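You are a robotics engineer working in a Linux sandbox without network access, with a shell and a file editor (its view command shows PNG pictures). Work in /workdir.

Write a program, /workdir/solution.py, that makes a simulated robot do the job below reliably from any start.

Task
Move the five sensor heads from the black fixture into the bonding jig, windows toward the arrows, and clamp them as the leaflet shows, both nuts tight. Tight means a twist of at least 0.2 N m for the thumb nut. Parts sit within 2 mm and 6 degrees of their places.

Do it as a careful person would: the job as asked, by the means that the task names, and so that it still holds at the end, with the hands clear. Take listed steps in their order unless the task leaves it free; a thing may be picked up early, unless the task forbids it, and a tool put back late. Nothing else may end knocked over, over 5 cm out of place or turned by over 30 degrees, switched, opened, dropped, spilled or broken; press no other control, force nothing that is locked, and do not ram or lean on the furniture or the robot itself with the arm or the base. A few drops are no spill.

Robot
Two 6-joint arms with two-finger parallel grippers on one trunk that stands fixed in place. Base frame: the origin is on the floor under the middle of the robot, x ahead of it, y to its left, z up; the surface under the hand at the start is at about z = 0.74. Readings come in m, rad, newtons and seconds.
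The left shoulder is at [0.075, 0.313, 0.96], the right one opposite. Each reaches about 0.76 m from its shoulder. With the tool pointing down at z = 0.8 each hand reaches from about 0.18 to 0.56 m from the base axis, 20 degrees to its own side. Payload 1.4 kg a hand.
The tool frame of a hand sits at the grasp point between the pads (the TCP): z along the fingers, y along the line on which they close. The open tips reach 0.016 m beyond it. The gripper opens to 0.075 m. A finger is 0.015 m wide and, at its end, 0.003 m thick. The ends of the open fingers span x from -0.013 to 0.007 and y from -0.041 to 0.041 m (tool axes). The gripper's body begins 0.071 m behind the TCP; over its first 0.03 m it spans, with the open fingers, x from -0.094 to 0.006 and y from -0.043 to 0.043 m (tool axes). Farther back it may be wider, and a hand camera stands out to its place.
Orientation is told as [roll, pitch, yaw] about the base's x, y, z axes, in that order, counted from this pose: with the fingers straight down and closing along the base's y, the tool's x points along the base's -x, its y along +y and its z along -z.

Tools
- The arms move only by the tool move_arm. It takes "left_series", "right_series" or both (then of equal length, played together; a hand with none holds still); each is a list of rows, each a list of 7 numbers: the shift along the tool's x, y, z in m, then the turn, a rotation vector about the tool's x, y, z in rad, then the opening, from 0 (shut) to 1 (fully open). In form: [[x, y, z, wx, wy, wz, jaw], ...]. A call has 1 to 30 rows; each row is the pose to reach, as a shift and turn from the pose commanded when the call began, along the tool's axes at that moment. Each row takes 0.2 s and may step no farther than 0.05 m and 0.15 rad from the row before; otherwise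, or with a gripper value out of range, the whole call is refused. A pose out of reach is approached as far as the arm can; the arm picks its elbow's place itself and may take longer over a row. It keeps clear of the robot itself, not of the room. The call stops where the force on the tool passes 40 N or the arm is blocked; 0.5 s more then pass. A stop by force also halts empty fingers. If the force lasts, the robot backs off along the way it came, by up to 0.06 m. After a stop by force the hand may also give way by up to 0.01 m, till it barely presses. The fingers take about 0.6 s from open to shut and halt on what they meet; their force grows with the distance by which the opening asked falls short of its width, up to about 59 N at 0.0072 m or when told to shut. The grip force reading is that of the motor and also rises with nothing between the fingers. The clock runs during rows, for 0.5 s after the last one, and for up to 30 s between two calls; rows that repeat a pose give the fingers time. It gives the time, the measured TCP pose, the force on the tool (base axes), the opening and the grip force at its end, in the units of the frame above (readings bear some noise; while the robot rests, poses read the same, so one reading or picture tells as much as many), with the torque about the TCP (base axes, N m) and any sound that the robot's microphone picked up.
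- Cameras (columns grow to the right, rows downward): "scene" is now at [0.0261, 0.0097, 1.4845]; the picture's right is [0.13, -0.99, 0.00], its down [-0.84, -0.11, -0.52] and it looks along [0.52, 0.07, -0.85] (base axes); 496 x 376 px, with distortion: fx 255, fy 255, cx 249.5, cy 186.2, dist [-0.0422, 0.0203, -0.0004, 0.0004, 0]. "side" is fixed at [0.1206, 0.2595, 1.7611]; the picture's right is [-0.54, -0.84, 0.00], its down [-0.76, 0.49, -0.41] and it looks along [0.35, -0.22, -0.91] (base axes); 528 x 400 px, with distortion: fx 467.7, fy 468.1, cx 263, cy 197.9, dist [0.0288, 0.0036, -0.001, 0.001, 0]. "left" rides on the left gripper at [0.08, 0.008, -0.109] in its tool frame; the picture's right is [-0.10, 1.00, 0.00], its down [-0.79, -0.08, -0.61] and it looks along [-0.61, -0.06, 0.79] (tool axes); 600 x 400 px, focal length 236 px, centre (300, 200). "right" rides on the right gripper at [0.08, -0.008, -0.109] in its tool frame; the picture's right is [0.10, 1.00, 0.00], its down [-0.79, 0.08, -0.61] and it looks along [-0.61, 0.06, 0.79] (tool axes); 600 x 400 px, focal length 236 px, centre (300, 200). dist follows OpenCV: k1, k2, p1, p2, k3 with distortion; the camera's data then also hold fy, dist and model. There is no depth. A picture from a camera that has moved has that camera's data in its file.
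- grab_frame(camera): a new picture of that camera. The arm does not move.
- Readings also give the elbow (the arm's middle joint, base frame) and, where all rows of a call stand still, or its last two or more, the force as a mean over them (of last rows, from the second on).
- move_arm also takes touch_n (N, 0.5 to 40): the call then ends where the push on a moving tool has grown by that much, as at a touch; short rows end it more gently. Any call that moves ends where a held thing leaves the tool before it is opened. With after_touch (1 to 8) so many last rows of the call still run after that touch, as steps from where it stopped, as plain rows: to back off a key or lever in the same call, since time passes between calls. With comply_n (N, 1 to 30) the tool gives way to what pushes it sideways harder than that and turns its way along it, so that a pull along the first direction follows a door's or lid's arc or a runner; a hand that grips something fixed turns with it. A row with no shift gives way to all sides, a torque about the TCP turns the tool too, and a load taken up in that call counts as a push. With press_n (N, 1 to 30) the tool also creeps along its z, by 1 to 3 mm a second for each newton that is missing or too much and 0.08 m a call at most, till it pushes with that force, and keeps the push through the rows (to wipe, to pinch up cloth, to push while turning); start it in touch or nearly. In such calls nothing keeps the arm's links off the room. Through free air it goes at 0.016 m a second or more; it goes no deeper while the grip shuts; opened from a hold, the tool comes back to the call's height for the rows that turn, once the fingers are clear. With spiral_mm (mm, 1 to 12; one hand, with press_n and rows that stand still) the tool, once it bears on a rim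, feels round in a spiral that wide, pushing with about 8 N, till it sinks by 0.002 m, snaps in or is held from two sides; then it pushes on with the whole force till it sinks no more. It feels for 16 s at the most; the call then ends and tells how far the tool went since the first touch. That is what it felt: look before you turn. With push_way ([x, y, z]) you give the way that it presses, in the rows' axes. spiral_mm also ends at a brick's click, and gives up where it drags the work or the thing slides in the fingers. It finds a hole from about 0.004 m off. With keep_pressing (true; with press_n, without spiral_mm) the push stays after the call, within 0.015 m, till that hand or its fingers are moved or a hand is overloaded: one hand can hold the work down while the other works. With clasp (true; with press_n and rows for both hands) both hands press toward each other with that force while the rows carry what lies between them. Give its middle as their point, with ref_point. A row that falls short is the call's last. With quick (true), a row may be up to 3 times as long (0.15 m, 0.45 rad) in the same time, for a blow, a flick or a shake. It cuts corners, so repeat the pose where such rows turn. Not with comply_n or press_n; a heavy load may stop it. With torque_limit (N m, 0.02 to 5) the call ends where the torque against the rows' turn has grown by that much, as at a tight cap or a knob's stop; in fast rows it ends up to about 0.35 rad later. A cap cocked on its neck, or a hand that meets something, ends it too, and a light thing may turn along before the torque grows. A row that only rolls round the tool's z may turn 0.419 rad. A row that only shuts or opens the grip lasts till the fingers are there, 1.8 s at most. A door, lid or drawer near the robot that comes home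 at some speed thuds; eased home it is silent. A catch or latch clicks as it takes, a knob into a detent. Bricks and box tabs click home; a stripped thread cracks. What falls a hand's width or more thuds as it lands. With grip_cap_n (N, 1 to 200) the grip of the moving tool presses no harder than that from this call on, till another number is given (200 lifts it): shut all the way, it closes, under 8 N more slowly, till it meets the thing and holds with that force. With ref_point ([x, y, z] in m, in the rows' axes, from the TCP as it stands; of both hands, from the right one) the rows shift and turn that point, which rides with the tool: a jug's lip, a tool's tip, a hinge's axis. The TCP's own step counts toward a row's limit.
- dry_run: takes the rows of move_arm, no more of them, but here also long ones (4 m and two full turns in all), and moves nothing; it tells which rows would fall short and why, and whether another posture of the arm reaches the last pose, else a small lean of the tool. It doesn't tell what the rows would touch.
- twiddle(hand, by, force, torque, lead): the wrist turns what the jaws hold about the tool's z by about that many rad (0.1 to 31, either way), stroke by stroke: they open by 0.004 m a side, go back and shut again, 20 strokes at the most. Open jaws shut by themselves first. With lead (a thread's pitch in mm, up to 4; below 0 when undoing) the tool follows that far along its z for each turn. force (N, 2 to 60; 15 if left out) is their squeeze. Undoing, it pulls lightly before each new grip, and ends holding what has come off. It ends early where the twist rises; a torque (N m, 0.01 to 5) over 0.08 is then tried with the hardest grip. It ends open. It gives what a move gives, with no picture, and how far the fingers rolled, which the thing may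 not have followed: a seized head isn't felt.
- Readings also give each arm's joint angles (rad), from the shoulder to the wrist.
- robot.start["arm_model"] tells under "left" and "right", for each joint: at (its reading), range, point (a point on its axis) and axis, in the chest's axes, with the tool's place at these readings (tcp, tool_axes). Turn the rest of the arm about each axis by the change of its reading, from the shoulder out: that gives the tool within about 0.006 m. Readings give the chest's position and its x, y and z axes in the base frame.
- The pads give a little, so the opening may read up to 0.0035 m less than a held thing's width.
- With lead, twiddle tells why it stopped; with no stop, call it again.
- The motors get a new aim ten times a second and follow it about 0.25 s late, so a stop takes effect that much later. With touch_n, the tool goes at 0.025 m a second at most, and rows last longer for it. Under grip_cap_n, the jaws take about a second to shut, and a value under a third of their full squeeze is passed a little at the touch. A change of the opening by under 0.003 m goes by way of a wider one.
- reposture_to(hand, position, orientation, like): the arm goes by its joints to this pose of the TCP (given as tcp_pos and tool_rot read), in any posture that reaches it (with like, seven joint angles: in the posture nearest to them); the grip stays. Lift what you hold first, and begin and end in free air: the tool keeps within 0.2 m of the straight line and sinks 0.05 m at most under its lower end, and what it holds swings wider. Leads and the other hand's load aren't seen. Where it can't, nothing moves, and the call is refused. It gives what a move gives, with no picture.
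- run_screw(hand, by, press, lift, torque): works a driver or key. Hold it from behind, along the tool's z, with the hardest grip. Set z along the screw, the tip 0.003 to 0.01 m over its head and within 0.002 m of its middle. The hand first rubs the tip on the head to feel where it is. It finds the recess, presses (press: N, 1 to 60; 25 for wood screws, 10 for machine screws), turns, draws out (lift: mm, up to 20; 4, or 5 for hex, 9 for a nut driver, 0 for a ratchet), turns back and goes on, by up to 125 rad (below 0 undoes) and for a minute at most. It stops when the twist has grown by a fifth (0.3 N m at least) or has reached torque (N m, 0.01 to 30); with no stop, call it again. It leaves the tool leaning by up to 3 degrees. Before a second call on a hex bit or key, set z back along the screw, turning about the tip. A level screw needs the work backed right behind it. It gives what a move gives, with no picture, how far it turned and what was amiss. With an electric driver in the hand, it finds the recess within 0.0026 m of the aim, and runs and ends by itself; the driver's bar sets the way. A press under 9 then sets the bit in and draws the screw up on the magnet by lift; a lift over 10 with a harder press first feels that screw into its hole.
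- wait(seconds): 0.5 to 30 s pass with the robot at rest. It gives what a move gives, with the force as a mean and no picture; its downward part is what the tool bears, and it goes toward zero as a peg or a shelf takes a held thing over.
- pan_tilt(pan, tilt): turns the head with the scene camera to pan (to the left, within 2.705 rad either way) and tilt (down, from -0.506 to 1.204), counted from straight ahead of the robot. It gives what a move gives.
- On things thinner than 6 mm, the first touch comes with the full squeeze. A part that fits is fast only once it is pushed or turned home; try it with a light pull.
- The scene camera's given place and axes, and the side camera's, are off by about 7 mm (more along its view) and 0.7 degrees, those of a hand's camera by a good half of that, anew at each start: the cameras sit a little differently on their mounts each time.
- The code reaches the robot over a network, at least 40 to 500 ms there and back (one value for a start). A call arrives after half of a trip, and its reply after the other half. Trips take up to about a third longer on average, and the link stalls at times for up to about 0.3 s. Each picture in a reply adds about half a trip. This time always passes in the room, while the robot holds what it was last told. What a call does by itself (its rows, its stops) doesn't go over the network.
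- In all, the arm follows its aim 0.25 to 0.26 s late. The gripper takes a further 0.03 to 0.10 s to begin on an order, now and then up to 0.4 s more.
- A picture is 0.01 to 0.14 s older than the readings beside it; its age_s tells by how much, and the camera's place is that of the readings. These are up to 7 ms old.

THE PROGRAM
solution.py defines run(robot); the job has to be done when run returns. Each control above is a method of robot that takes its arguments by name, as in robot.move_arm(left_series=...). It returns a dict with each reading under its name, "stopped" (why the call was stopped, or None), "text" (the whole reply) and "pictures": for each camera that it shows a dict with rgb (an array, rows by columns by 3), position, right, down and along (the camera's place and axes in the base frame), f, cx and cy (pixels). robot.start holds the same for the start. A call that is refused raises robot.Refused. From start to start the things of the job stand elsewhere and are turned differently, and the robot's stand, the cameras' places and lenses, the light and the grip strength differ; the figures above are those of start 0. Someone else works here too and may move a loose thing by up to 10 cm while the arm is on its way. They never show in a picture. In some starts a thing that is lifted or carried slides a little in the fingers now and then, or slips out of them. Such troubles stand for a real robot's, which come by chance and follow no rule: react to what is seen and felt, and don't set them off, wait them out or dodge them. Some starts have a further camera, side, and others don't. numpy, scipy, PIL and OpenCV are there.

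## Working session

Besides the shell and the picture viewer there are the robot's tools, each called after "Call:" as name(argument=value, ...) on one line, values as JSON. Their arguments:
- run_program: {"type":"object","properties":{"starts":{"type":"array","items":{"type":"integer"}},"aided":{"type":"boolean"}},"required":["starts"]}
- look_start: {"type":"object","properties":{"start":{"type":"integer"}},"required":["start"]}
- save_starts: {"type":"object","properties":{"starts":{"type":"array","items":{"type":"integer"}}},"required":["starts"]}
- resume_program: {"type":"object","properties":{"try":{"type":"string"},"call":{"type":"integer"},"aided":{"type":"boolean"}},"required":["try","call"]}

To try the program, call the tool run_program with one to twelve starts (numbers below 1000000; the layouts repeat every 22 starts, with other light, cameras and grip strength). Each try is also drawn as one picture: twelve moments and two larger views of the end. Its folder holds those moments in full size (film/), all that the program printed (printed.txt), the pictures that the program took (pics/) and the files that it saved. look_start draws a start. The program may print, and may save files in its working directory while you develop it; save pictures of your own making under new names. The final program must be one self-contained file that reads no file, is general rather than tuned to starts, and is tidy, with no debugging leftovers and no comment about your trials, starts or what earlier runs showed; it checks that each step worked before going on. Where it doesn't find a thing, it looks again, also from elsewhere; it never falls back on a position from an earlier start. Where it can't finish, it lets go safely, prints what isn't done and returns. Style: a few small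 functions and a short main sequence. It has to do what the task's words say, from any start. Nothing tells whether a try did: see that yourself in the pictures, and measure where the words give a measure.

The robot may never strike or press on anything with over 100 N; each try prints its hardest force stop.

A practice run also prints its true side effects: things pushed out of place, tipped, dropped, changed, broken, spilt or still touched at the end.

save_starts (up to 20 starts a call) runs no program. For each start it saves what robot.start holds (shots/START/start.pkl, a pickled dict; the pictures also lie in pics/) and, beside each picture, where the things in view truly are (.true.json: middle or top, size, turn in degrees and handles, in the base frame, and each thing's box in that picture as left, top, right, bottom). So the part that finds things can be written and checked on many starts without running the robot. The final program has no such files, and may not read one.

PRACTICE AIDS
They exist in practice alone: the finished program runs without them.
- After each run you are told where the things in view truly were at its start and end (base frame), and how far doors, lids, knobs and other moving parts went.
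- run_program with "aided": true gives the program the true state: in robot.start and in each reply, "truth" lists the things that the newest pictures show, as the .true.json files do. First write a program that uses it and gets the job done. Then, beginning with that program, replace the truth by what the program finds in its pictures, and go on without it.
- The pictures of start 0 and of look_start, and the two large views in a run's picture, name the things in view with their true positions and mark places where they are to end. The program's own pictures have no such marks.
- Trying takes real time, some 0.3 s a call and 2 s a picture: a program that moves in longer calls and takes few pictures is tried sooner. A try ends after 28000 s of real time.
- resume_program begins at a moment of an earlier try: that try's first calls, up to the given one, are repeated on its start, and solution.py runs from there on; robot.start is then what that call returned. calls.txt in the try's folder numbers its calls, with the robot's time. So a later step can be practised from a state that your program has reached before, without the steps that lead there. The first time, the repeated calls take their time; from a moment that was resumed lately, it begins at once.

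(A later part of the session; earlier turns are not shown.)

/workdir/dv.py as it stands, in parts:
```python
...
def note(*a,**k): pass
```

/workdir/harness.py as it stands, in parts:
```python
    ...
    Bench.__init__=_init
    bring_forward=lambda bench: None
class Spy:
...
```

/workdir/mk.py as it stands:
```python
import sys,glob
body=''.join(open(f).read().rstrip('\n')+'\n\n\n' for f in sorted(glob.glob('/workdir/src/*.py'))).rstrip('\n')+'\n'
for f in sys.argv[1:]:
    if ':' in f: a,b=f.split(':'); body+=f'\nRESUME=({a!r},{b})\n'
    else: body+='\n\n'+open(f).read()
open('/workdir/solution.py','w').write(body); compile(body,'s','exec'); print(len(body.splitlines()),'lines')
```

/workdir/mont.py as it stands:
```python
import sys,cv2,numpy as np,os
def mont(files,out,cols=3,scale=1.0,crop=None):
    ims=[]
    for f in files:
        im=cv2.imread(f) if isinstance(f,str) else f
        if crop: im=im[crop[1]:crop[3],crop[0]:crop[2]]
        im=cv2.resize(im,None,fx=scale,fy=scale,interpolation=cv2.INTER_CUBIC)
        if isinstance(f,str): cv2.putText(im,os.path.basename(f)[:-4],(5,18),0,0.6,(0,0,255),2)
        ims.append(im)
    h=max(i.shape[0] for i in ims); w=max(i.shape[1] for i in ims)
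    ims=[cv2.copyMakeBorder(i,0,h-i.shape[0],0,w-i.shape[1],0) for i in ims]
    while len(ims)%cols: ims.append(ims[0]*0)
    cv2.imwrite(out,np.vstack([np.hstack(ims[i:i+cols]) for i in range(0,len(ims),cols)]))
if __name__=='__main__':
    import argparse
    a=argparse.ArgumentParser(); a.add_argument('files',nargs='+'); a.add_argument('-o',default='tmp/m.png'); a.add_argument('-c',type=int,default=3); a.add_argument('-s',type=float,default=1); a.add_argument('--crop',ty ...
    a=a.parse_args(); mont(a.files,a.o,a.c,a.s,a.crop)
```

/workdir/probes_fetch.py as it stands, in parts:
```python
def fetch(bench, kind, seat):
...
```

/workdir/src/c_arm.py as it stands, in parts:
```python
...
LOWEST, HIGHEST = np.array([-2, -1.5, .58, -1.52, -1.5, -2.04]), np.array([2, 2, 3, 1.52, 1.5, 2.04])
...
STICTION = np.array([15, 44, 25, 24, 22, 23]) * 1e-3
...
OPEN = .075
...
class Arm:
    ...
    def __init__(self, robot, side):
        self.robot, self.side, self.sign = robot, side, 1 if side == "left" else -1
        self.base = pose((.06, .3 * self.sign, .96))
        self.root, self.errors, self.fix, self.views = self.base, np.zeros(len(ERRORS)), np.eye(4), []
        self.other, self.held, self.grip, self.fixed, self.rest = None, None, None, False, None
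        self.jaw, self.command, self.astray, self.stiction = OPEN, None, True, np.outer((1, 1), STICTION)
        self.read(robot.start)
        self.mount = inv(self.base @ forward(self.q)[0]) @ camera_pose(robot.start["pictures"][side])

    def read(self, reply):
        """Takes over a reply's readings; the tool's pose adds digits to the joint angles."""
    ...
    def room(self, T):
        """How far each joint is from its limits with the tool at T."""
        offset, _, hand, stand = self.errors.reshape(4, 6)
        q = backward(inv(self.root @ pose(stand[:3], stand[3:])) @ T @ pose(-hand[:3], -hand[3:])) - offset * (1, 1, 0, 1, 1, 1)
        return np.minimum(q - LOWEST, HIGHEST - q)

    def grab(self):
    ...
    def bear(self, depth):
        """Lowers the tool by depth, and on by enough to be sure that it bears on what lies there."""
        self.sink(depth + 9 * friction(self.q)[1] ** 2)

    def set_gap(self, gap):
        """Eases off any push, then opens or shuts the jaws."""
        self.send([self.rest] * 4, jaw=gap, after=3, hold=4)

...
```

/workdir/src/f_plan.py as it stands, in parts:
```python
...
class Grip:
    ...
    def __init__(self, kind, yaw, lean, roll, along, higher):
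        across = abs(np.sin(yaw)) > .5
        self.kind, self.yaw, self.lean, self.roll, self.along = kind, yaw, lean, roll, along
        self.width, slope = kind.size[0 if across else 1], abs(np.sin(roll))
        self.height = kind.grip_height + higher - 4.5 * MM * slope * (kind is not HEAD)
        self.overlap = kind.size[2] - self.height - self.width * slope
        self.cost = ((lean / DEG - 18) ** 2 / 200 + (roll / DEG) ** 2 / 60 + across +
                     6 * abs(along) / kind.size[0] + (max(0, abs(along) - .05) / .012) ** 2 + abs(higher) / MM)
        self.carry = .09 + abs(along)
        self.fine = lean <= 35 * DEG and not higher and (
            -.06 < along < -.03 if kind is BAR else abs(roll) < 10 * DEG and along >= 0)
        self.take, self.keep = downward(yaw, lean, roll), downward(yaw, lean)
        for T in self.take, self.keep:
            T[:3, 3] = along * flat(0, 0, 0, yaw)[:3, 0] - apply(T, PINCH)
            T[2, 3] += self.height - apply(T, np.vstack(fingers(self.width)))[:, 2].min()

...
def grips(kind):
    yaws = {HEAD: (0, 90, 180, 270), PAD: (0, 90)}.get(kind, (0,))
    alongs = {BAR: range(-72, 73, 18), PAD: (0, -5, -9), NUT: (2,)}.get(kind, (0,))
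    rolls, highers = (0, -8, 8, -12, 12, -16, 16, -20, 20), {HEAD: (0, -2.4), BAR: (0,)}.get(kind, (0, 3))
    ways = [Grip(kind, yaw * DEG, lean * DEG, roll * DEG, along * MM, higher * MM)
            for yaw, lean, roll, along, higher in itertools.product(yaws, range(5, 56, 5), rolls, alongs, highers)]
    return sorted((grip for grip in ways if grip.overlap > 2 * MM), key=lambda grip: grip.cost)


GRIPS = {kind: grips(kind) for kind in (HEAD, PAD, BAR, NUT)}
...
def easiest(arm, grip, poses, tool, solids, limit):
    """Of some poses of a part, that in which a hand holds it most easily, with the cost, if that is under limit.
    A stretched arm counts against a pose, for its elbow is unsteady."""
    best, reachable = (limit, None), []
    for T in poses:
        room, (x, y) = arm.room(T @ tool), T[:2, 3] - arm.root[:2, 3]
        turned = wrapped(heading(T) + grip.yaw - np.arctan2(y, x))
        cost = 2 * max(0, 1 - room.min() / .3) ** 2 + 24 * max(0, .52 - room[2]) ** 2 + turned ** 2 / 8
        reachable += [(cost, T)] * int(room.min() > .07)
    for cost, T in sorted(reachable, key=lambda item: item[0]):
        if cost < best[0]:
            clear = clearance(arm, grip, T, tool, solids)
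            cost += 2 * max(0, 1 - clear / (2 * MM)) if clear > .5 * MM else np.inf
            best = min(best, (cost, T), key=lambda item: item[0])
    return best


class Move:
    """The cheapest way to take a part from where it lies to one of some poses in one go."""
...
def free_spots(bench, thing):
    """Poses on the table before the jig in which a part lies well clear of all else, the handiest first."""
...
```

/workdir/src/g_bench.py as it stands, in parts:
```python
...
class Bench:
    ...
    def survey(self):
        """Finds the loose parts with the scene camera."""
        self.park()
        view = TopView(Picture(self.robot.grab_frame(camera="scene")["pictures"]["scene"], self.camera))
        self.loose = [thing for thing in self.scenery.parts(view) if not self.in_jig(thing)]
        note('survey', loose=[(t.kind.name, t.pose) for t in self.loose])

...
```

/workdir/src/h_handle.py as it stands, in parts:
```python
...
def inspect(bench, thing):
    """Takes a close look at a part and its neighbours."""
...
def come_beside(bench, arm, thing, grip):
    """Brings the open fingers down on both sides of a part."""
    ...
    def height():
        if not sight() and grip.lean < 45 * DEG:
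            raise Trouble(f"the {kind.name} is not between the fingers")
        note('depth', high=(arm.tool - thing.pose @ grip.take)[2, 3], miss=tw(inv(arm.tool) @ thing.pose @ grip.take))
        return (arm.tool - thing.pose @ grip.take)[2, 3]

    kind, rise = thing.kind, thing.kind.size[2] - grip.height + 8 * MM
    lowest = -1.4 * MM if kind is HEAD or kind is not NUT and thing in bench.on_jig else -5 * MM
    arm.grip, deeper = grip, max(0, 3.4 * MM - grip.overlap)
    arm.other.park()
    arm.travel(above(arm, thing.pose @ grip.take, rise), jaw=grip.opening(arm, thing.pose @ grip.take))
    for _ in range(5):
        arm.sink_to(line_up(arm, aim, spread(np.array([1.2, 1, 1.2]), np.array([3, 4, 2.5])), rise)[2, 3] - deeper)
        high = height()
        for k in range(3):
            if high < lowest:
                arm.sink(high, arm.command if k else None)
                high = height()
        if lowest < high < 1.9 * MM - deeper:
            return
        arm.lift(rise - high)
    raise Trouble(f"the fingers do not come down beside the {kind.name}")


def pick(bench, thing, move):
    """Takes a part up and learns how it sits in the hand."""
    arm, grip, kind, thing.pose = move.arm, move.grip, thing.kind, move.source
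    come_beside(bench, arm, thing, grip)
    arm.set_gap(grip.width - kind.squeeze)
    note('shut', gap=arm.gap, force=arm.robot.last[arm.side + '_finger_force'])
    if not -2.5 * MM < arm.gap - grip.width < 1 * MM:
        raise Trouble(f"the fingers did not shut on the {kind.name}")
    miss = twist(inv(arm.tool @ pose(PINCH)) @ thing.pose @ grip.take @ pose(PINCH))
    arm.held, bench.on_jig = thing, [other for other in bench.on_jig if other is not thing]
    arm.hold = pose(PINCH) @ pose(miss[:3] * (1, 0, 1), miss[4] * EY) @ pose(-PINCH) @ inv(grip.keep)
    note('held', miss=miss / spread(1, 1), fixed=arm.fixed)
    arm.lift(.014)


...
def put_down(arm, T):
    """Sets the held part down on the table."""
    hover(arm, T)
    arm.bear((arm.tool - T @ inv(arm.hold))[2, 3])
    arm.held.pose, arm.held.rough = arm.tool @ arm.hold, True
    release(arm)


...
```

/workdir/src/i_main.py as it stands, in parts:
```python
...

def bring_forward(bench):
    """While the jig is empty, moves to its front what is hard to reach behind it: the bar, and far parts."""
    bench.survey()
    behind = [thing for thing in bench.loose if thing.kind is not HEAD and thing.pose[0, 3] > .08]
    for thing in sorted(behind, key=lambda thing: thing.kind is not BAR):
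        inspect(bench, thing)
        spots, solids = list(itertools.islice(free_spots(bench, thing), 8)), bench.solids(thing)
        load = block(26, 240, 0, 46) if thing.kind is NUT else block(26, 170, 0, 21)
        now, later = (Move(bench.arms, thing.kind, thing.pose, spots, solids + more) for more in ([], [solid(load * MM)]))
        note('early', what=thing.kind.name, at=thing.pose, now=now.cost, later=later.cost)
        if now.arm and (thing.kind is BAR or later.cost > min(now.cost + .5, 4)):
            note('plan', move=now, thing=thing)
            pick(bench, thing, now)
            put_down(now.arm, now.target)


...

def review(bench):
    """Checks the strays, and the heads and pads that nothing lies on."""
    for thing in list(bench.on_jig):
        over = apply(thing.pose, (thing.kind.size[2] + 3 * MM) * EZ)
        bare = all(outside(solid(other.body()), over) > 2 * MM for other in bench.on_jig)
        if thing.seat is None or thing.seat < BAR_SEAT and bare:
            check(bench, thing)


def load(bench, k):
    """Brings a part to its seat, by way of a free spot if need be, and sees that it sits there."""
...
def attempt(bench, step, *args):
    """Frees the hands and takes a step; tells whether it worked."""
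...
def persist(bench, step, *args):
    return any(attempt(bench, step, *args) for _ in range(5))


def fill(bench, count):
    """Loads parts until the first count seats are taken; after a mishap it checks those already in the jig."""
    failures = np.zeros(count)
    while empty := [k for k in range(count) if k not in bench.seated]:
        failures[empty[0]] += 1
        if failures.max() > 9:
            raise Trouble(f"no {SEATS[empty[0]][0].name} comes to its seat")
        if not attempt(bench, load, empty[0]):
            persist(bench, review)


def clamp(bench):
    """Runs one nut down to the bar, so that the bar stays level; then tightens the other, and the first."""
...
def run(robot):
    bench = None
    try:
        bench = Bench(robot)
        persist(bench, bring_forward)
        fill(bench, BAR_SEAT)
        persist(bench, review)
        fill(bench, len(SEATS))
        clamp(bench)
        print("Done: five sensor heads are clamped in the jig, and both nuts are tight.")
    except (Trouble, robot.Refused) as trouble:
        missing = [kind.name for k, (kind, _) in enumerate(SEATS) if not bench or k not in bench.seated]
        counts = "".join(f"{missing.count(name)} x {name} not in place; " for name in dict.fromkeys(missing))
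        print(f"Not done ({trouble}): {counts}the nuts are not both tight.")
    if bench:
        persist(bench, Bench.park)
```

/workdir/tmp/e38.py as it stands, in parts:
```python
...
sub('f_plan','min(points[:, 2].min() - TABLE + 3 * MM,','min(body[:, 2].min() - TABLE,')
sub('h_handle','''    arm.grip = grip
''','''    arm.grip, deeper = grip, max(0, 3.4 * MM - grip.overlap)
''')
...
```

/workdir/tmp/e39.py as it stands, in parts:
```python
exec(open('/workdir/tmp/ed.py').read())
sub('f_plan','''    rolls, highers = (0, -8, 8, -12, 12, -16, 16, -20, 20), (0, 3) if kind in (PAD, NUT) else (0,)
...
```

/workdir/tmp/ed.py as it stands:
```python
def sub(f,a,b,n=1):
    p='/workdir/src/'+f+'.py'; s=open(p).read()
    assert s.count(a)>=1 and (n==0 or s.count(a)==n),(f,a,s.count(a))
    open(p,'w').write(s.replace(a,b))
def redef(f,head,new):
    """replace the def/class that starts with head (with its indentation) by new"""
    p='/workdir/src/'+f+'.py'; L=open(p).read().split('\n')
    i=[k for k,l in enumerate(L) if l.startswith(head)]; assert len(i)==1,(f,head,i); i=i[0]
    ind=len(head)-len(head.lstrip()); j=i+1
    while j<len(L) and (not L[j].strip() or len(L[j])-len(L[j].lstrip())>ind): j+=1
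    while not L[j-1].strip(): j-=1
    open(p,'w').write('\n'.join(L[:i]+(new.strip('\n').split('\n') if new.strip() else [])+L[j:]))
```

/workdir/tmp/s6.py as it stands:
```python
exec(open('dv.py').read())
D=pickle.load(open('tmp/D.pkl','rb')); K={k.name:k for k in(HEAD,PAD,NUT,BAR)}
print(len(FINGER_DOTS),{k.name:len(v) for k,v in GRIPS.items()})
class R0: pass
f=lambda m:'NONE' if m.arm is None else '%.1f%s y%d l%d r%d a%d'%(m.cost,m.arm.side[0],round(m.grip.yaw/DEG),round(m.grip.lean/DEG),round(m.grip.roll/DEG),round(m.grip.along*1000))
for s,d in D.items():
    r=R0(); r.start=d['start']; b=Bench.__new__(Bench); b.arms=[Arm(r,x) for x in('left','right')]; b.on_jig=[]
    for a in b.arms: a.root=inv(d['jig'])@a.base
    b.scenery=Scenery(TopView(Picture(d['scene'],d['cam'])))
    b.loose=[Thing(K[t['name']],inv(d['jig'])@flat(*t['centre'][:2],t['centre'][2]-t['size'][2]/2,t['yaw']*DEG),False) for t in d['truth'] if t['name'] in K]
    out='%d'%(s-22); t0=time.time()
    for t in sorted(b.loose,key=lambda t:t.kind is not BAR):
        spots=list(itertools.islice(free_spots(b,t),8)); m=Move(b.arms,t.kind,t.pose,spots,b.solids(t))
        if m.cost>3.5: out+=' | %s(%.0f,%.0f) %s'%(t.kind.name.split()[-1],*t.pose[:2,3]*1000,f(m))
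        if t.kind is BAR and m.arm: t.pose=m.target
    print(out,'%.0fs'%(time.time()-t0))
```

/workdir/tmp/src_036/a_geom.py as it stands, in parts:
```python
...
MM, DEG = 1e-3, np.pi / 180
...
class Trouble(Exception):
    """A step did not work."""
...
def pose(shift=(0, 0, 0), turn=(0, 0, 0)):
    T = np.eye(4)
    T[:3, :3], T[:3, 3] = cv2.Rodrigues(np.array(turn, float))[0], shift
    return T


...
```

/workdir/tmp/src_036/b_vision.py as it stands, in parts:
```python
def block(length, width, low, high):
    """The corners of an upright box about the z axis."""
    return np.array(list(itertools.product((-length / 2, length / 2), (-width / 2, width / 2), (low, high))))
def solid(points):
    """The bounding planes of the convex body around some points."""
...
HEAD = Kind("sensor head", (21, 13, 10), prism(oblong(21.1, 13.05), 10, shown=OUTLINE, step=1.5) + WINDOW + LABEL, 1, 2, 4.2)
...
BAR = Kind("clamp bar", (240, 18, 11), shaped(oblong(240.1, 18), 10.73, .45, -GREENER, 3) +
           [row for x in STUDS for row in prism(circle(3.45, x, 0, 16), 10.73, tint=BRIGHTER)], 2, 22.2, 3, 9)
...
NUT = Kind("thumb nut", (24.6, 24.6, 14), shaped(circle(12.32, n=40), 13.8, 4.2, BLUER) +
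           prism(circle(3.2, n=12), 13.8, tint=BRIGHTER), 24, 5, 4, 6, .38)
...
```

View /workdir/tmp/a.png

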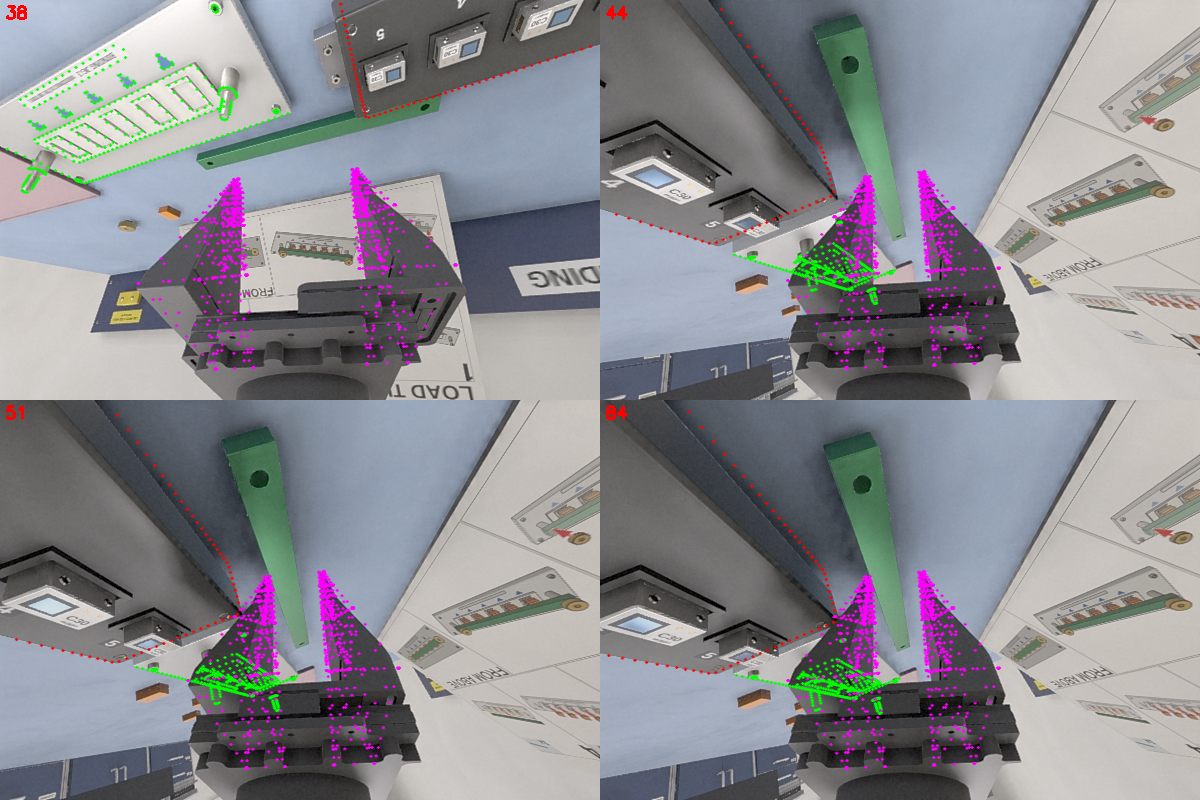

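```bash
cd /workdir && cat > tmp/by.py <<'E'
import pickle,glob,numpy as np
R=[]
for f in sorted(glob.glob('runs/03[067]_*/log.pkl')):
    L=pickle.load(open(f,'rb'))
    for l in L:
        if l['tag']=='call' and l['name']=='move_arm':
            s=list(l['args'])[0][:-7]; r=l['r']; j=r[s+'_joint angles']
            if j[0]>.93 or 'out of reach' in r['text']: R.append((round(j[0],2),f[5:16],s[0],l['n'],j[1],j[3],r[s+'_elbow'],r[s+'_tcp_pos'],r['text'].split('out of reach')[1][35:120] if 'out of reach' in r['text'] else ''))
seen=set()
for x in sorted(R,reverse=True):
    k=(x[1],x[2],x[3]//30)
    if k not in seen and (x[0]>1.0 or x[-1]): seen.add(k); print(*x)
E
python3 tmp/by.py | head -50
```

```text
1.11 037_start68 l 630 0.714 1.571 [0.1461, 0.1279, 1.16] [0.266, -0.0963, 0.8014]  row 16 (row 16: the arm would meet the robot's body; short by 0.004 m and 0.0 rad)
r
1.11 037_start68 l 595 0.712 1.571 [0.1459, 0.128, 1.16] [0.2668, -0.0964, 0.8021] 
1.1 037_start87 l 52 0.695 1.714 [0.1461, 0.1322, 1.1629] [0.2734, -0.1281, 0.7909] 
1.1 037_start68 l 775 0.717 1.574 [0.1468, 0.1271, 1.159] [0.267, -0.0954, 0.7996] 
1.1 037_start68 l 739 0.717 1.566 [0.147, 0.1271, 1.1591] [0.2686, -0.0966, 0.8013] 
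1.1 037_start68 l 703 0.716 1.576 [0.1469, 0.1278, 1.1592] [0.267, -0.0955, 0.7996] 
1.1 037_start68 l 667 0.714 1.571 [0.1467, 0.128, 1.1599] [0.267, -0.0962, 0.8012] 
1.1 037_start68 l 559 0.714 1.574 [0.1461, 0.128, 1.1598] [0.2667, -0.0969, 0.8009] 
1.1 037_start68 l 523 0.714 1.574 [0.1472, 0.1281, 1.1599] [0.2663, -0.0955, 0.8005] 
1.1 037_start68 l 487 0.719 1.562 [0.147, 0.127, 1.1591] [0.2679, -0.0969, 0.8012] 
1.1 030_start25 r 84 0.642 2.026 [0.1411, -0.1411, 1.171] [0.3351, 0.0536, 0.7799] 
1.09 037_start87 l 577 0.634 1.819 [0.141, 0.144, 1.1731] [0.2621, -0.0954, 0.7868] 
1.04 036_start44 l 623 0.723 1.693 [0.1589, 0.132, 1.1579] [0.2863, -0.0817, 0.7739] 
1.03 036_start44 l 76 0.557 2.225 [0.142, 0.1629, 1.1838] [0.2852, -0.0807, 0.776] 
1.02 037_start74 l 606 1.101 1.035 [0.194, 0.0819, 1.0791] [0.3892, -0.1444, 0.767] 
1.02 037_start74 l 598 1.096 1.038 [0.194, 0.0828, 1.0807] [0.3841, -0.1474, 0.7674] 
1.01 036_start62 l 415 0.901 1.344 [0.1809, 0.1081, 1.1241] [0.3376, -0.1308, 0.7802] 
1.01 036_start57 l 733 1.028 1.11 [0.191, 0.0919, 1.096] [0.3524, -0.1713, 0.7812] 
```

```bash
cd /workdir && cat > tmp/e40.py <<'E'
exec(open('/workdir/tmp/ed.py').read())
sub('c_arm','''        """How far each joint is from its limits with the tool at T."""''','''        """How far each joint is from its limits with the tool at T; toward the middle, the trunk sets the limit."""''')
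sub('c_arm','''        return np.minimum(q - LOWEST, HIGHEST - q)
''','''        return np.r_[1.12 + self.sign * q[0], np.minimum(q - LOWEST, HIGHEST - q)[1:]]
''')
sub('c_arm','''        self.jaw, self.command, self.astray, self.stiction = OPEN, None, True, np.outer((1, 1), STICTION)
''','''        self.jaw, self.command, self.astray, self.mishaps = OPEN, None, True, 0
        self.stiction = np.outer((1, 1), STICTION)
''')
sub('f_plan','self.fine = lean <= 35 * DEG and','self.fine = lean < (26 if kind is NUT else 36) * DEG and')
sub('f_plan','''    A stretched arm counts against a pose, for its elbow is unsteady."""''','''    A stretched arm counts against a pose, for its elbow is unsteady, and so do the arm's latest mishaps."""''')
sub('f_plan','+ turned ** 2 / 8\n','+ turned ** 2 / 8 + arm.mishaps / 4\n')
sub('h_handle','''    arm.grip, deeper = grip, max(0, 3.4 * MM - grip.overlap)
''','''    arm.grip = grip
''')
sub('h_handle',' - deeper)',')')
sub('h_handle',' - deeper:',':')
sub('h_handle','''    """Takes a part up and learns how it sits in the hand."""
    arm, grip, kind, thing.pose = move.arm, move.grip, thing.kind, move.source
    come_beside(bench, arm, thing, grip)
''','''    """Takes a part up and learns how it sits in the hand. A rolled hand follows its lower finger down as it shuts."""
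    arm, grip, kind, thing.pose = move.arm, move.grip, thing.kind, move.source
    arm.mishaps += 1
    come_beside(bench, arm, thing, grip)
    if grip.overlap < 4.5 * MM and abs(grip.roll) > 10 * DEG:
        arm.set_gap(grip.width + 4 * MM)
        arm.bear(MM)
''')
sub('h_handle','''    note('held',''','''    arm.mishaps = arm.other.mishaps = 0
    note('held',''')
sub('h_handle','''    """Sets the held part down on the table."""
''','''    """Sets the held part down on the table."""
    arm.hold = inv(arm.grip.keep)
''')
sub('i_main','''    bench.survey()
    behind =''','''    review(bench)
    bench.survey()
    behind =''')
E
python3 tmp/e40.py; python3 tmp/s6.py; python3 tmp/s5.py | cut -c1-130; python3 - <<'E'
exec(open('/workdir/dv.py').read())
for k in GRIPS: print(k.name,sorted({(round(g.width*1000),abs(round(g.roll/DEG)),round(g.height*1000,1),round(g.overlap*1000,1)) for g in GRIPS[k]}))
E
```

```text
590 {'sensor head': 572, 'pressure pad': 792, 'clamp bar': 891, 'thumb nut': 154}
0 | nut(138,33) 4.2l y0 l45 r0 a2 1s
1 | bar(98,38) 9.6l y0 l40 r16 a-54 | pad(154,-29) 18.7r y90 l50 r8 a-9 2s
2 | pad(135,-107) 5.2r y90 l45 r0 a0 1s
3 | bar(93,-35) 5.3l y0 l35 r8 a-54 | pad(186,-162) 4.7r y0 l45 r0 a0 | head(29,174) 15.0r y270 l50 r-16 a0 2s
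4 | pad(194,-348) 6.1r y0 l45 r-8 a0 1s
5 1s
6 1s
7 1s
8 | bar(82,134) 6.7l y0 l25 r16 a0 | pad(157,-119) 7.0r y0 l50 r8 a0 | nut(161,-217) 5.6r y0 l45 r0 a2 1s
9 1s
10 1s
11 | bar(141,-61) 9.9l y0 l40 r16 a-54 | pad(159,-220) 3.9r y90 l40 r0 a0 1s
12 | bar(131,-32) 8.4l y0 l35 r16 a-54 | pad(173,-203) 4.0r y0 l40 r-8 a0 1s
13 1s
14 | bar(141,57) 5.7l y0 l30 r12 a-54 1s
15 | nut(108,-36) 6.2l y0 l50 r0 a2 | nut(157,-314) 4.7r y0 l45 r0 a2 1s
16 | pad(164,-13) 8.7r y90 l45 r0 a-9 1s
17 | bar(110,92) 4.5l y0 l25 r12 a0 1s
18 | bar(133,95) 9.7l y0 l20 r20 a0 1s
19 | bar(139,-109) 7.0r y0 l30 r-16 a-36 1s
20 1s
21 | bar(107,52) 4.8l y0 l30 r12 a0 | nut(221,-239) 6.7r y0 l50 r0 a2 1s
0 bar(125,263,75°) spots 8: 3.5 l l25 r-12 a0 J3 0.94 to(-190,0) EARLY | 1.2 l l20 r0 a-36 J3 1.44 to(0,0) | head spots 140 0s
1 bar(98,38,95°) spots 8: 9.6 l l40 r16 a-54 J3 0.87 to(-190,40) EARLY | 4.2 l l35 r0 a-54 J3 1.19 to(0,0) | head spots 150 3s
2 bar(-136,223,88°) spots 8: 0.4 l l20 r0 a0 J3 1.37 to(-100,-160) | 1.4 l l20 r0 a-36 J3 1.39 to(0,0) | head spots 145 0s
3 bar(93,-35,97°) spots 8: 5.3 l l35 r8 a-54 J3 0.88 to(-220,0) EARLY | 1.3 l l20 r0 a-36 J3 1.41 to(0,0) | head spots 141 0s
4 bar(79,-88,89°) spots 8: 3.0 l l30 r8 a0 J3 0.91 to(-190,40) | 3.1 l l25 r8 a-36 J3 0.95 to(0,0) | head spots 141 1s
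5 bar(123,134,116°) spots 8: 2.0 l l30 r8 a0 J3 1.03 to(-190,-40) EARLY | 1.1 l l20 r0 a-36 J3 1.41 to(0,0) | head spots 142 0s
6 bar(175,282,29°) spots 8: 2.3 l l30 r0 a-54 J3 1.06 to(-130,-120) EARLY | 1.1 l l20 r0 a-36 J3 1.66 to(0,0) | head spots 153 0s
7 bar(-164,-84,91°) spots 8: 0.2 r l20 r0 a0 J3 1.37 to(-160,40) | 1.2 r l20 r0 a-36 J3 1.31 to(0,0) | head spots 164 0s
8 bar(82,134,87°) spots 8: 6.7 l l25 r16 a0 J3 0.82 to(-190,0) EARLY | 4.2 l l35 r0 a-54 J3 1.28 to(0,0) | head spots 149 3s
9 bar(-118,83,85°) spots 8: 0.2 l l20 r0 a0 J3 1.59 to(-130,-80) | 1.2 l l20 r0 a-36 J3 1.55 to(0,0) | head spots 180 0s
10 bar(81,-13,83°) spots 8: 2.2 r l30 r-8 a0 J3 0.99 to(-160,80) EARLY | 1.1 r l20 r0 a-36 J3 1.65 to(0,0) | head spots 126 0s
11 bar(141,-61,96°) spots 8: 9.9 l l40 r16 a-54 J3 0.84 to(-160,-40) EARLY | 1.1 l l20 r0 a-36 J3 1.51 to(0,0) | head spots 145 0s
12 bar(131,-32,93°) spots 8: 8.4 l l35 r16 a-54 J3 0.89 to(-220,-40) EARLY | 1.1 l l20 r0 a-36 J3 1.38 to(0,0) | head spots 160 0s
13 bar(117,112,69°) spots 8: 3.3 l l25 r-12 a0 J3 0.98 to(-100,-200) EARLY | 1.1 l l20 r0 a-36 J3 1.27 to(0,0) | head spots 199 0s
14 bar(141,57,100°) spots 8: 5.7 l l30 r12 a-54 J3 0.90 to(-190,-80) EARLY | 1.1 l l20 r0 a-36 J3 1.55 to(0,0) | head spots 134 0s
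15 bar(-122,183,55°) spots 8: 0.3 l l20 r0 a0 J3 1.64 to(-220,-40) | 3.0 l l30 r0 a-36 J3 1.54 to(0,0) | head spots 133 0s
16 bar(-198,88,76°) spots 8: 0.2 l l20 r0 a0 J3 1.38 to(-130,40) | 1.4 l l20 r0 a-36 J3 1.33 to(0,0) | head spots 139 0s
17 bar(110,92,83°) spots 8: 4.5 l l25 r12 a0 J3 0.84 to(-190,0) EARLY | 1.1 l l20 r0 a-36 J3 1.29 to(0,0) | head spots 149 0s
18 bar(133,95,77°) spots 8: 9.7 l l20 r20 a0 J3 0.78 to(-190,40) EARLY | 1.3 l l20 r0 a-36 J3 1.40 to(0,0) | head spots 142 0s
19 bar(139,-109,87°) spots 8: 7.0 r l30 r-16 a-36 J3 0.90 to(-220,0) EARLY | 1.3 l l20 r0 a-36 J3 1.52 to(0,0) | head spots 129 0s
20 bar(110,67,99°) spots 8: 3.1 l l30 r8 a-18 J3 0.93 to(-160,-40) EARLY | 1.1 l l20 r0 a-36 J3 1.51 to(0,0) | head spots 146 0s
21 bar(107,52,86°) spots 8: 4.8 l l30 r12 a0 J3 0.86 to(-130,-120) EARLY | 1.1 l l20 r0 a-36 J3 1.66 to(0,0) | head spots 168 0s
sensor head [(13, 0, np.float64(1.8), np.float64(8.2)), (13, 0, np.float64(4.2), np.float64(5.8)), (13, 8, np.float64(1.8), np.float64(6.4)), (13, 8, np.float64(4.2), np.float64(4.0)), (13, 12, np.float64(1.8), np.float64(5.5)), (13, 12, np.float64(4.2), np.float64(3.1)), (13, 16, np.float64(1.8), np.float64(4.6)), (13, 16, np.float64(4.2), np.float64(2.2)), (13, 20, np.float64(1.8), np.float64(3.8)), (21, 0, np.float64(1.8), np.float64(8.2)), (21, 0, np.float64(4.2), np.float64(5.8)), (21, 8, np.float64(1.8), np.float64(5.3)), (21, 8, np.float64(4.2), np.float64(2.9)), (21, 12, np.float64(1.8), np.float64(3.8)), (21, 16, np.float64(1.8), np.float64(2.4))]
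pressure pad [(18, 0, np.float64(3.0), np.float64(8.0)), (18, 0, np.float64(6.0), np.float64(5.0)), (18, 8, np.float64(2.4), np.float64(6.1)), (18, 8, np.float64(5.4), np.float64(3.1)), (18, 12, np.float64(2.1), np.float64(5.2)), (18, 12, np.float64(5.1), np.float64(2.2)), (18, 16, np.float64(1.8), np.float64(4.3)), (18, 20, np.float64(1.5), np.float64(3.4)), (26, 0, np.float64(3.0), np.float64(8.0)), (26, 0, np.float64(6.0), np.float64(5.0)), (26, 8, np.float64(2.4), np.float64(5.0)), (26, 8, np.float64(5.4), np.float64(2.0)), (26, 12, np.float64(2.1), np.float64(3.5)), (26, 16, np.float64(1.8), np.float64(2.1))]
clamp bar [(18, 0, np.float64(3.0), np.float64(8.0)), (18, 8, np.float64(2.4), np.float64(6.1)), (18, 12, np.float64(2.1), np.float64(5.2)), (18, 16, np.float64(1.8), np.float64(4.3)), (18, 20, np.float64(1.5), np.float64(3.4))]
thumb nut [(25, 0, np.float64(4.0), np.float64(10.0)), (25, 0, np.float64(7.0), np.float64(7.0)), (25, 8, np.float64(3.4), np.float64(7.2)), (25, 8, np.float64(6.4), np.float64(4.2)), (25, 12, np.float64(3.1), np.float64(5.8)), (25, 12, np.float64(6.1), np.float64(2.8)), (25, 16, np.float64(2.8), np.float64(4.5)), (25, 20, np.float64(2.5), np.float64(3.1))]
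```

```bash
cd /workdir && cat > tmp/e41.py <<'E'
exec(open('/workdir/tmp/ed.py').read())
sub('f_plan','''        self.width, slope = kind.size[0 if across else 1], abs(np.sin(roll))
''','''        self.width, self.rolled, slope = kind.size[0 if across else 1], abs(roll) > 10 * DEG, abs(np.sin(roll))
''')
sub('f_plan','self.overlap = kind.size[2] - self.height - self.width * slope','self.overlap = kind.size[2] - self.height - self.width * slope + self.rolled * MM')
sub('f_plan','grip.overlap > 2 * MM','grip.overlap > 3 * MM')
sub('f_plan','''        self.fine = lean < (26 if kind is NUT else 36) * DEG and not higher and (
            -.06 < along < -.03 if kind is BAR else abs(roll) < 10 * DEG and along >= 0)
''','''        self.fine = lean < (26 if kind is NUT else 36) * DEG and not (higher or self.rolled) and (
            -.06 < along < -.03 if kind is BAR else along >= 0)
''')
sub('h_handle','if grip.overlap < 4.5 * MM and abs(grip.roll) > 10 * DEG:','if grip.rolled:')
redef('i_main','def bring_forward(','''def fetch(bench, thing):
    """Moves a part from behind the jig to its front, if it is the bar or if the loaded jig would be in the way."""
    inspect(bench, thing)
    spots, solids = list(itertools.islice(free_spots(bench, thing), 8)), bench.solids(thing)
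    loaded = solid((block(26, 240, 0, 46) if thing.kind is NUT else block(26, 170, 0, 21)) * MM)
    now, later = (Move(bench.arms, thing.kind, thing.pose, spots, solids + more) for more in ([], [loaded]))
    note('early', what=thing.kind.name, at=thing.pose, now=now.cost, later=later.cost)
    if now.arm and (thing.kind is BAR or later.cost > min(now.cost + .5, 4)):
        note('plan', move=now, thing=thing)
        pick(bench, thing, now)
        put_down(now.arm, now.target)


def take_stock(bench):
    """Looks over the jig and the table, and fetches what is hard to reach, the bar first."""
    review(bench)
    bench.survey()
    behind = [thing for thing in bench.loose if thing.kind is not HEAD and thing.pose[0, 3] > .055]
    if not all([attempt(bench, fetch, thing) for thing in sorted(behind, key=lambda thing: thing.kind is not BAR)]):
        raise Trouble("not all parts are within easy reach")
''')
sub('i_main','persist(bench, bring_forward)','persist(bench, take_stock)')
sub('i_main','''            persist(bench, review)


def clamp''','''            attempt(bench, take_stock)


def clamp''')
sub('i_main','after a mishap it checks those already in the jig.','after a mishap it takes stock anew.')
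E
python3 tmp/e41.py; sed -i 's/bring_forward=lambda bench: None/pass/' harness.py; python3 tmp/s6.py | grep '|'; python3 mk.py harness.py
```

```text
0 | nut(138,33) 4.2l y0 l45 r0 a2 1s
1 | bar(98,38) 9.6l y0 l40 r16 a-54 | pad(154,-29) NONE 1s
2 | pad(135,-107) 5.2r y90 l45 r0 a0 1s
3 | bar(93,-35) 5.3l y0 l35 r8 a-54 | pad(186,-162) 4.7r y0 l45 r0 a0 | head(29,174) 15.0r y270 l50 r-16 a0 2s
4 | pad(194,-348) 6.1r y0 l45 r-8 a0 1s
8 | bar(82,134) 6.7l y0 l25 r16 a0 | pad(157,-119) 7.0r y0 l50 r8 a0 | nut(161,-217) 5.6r y0 l45 r0 a2 1s
11 | bar(141,-61) 9.9l y0 l40 r16 a-54 | pad(159,-220) 3.9r y90 l40 r0 a0 1s
12 | bar(131,-32) 8.4l y0 l35 r16 a-54 | pad(173,-203) 4.0r y0 l40 r-8 a0 1s
14 | bar(141,57) 5.7l y0 l30 r12 a-54 1s
15 | nut(108,-36) 6.2l y0 l50 r0 a2 | nut(157,-314) 4.7r y0 l45 r0 a2 1s
16 | pad(164,-13) 8.7r y90 l45 r0 a-9 1s
17 | bar(110,92) 4.5l y0 l25 r12 a0 1s
18 | bar(133,95) 9.7l y0 l20 r20 a0 1s
19 | bar(139,-109) 7.0r y0 l30 r-16 a-36 1s
21 | bar(107,52) 4.8l y0 l30 r12 a0 | nut(221,-239) 6.7r y0 l50 r0 a2 1s
1540 lines
```

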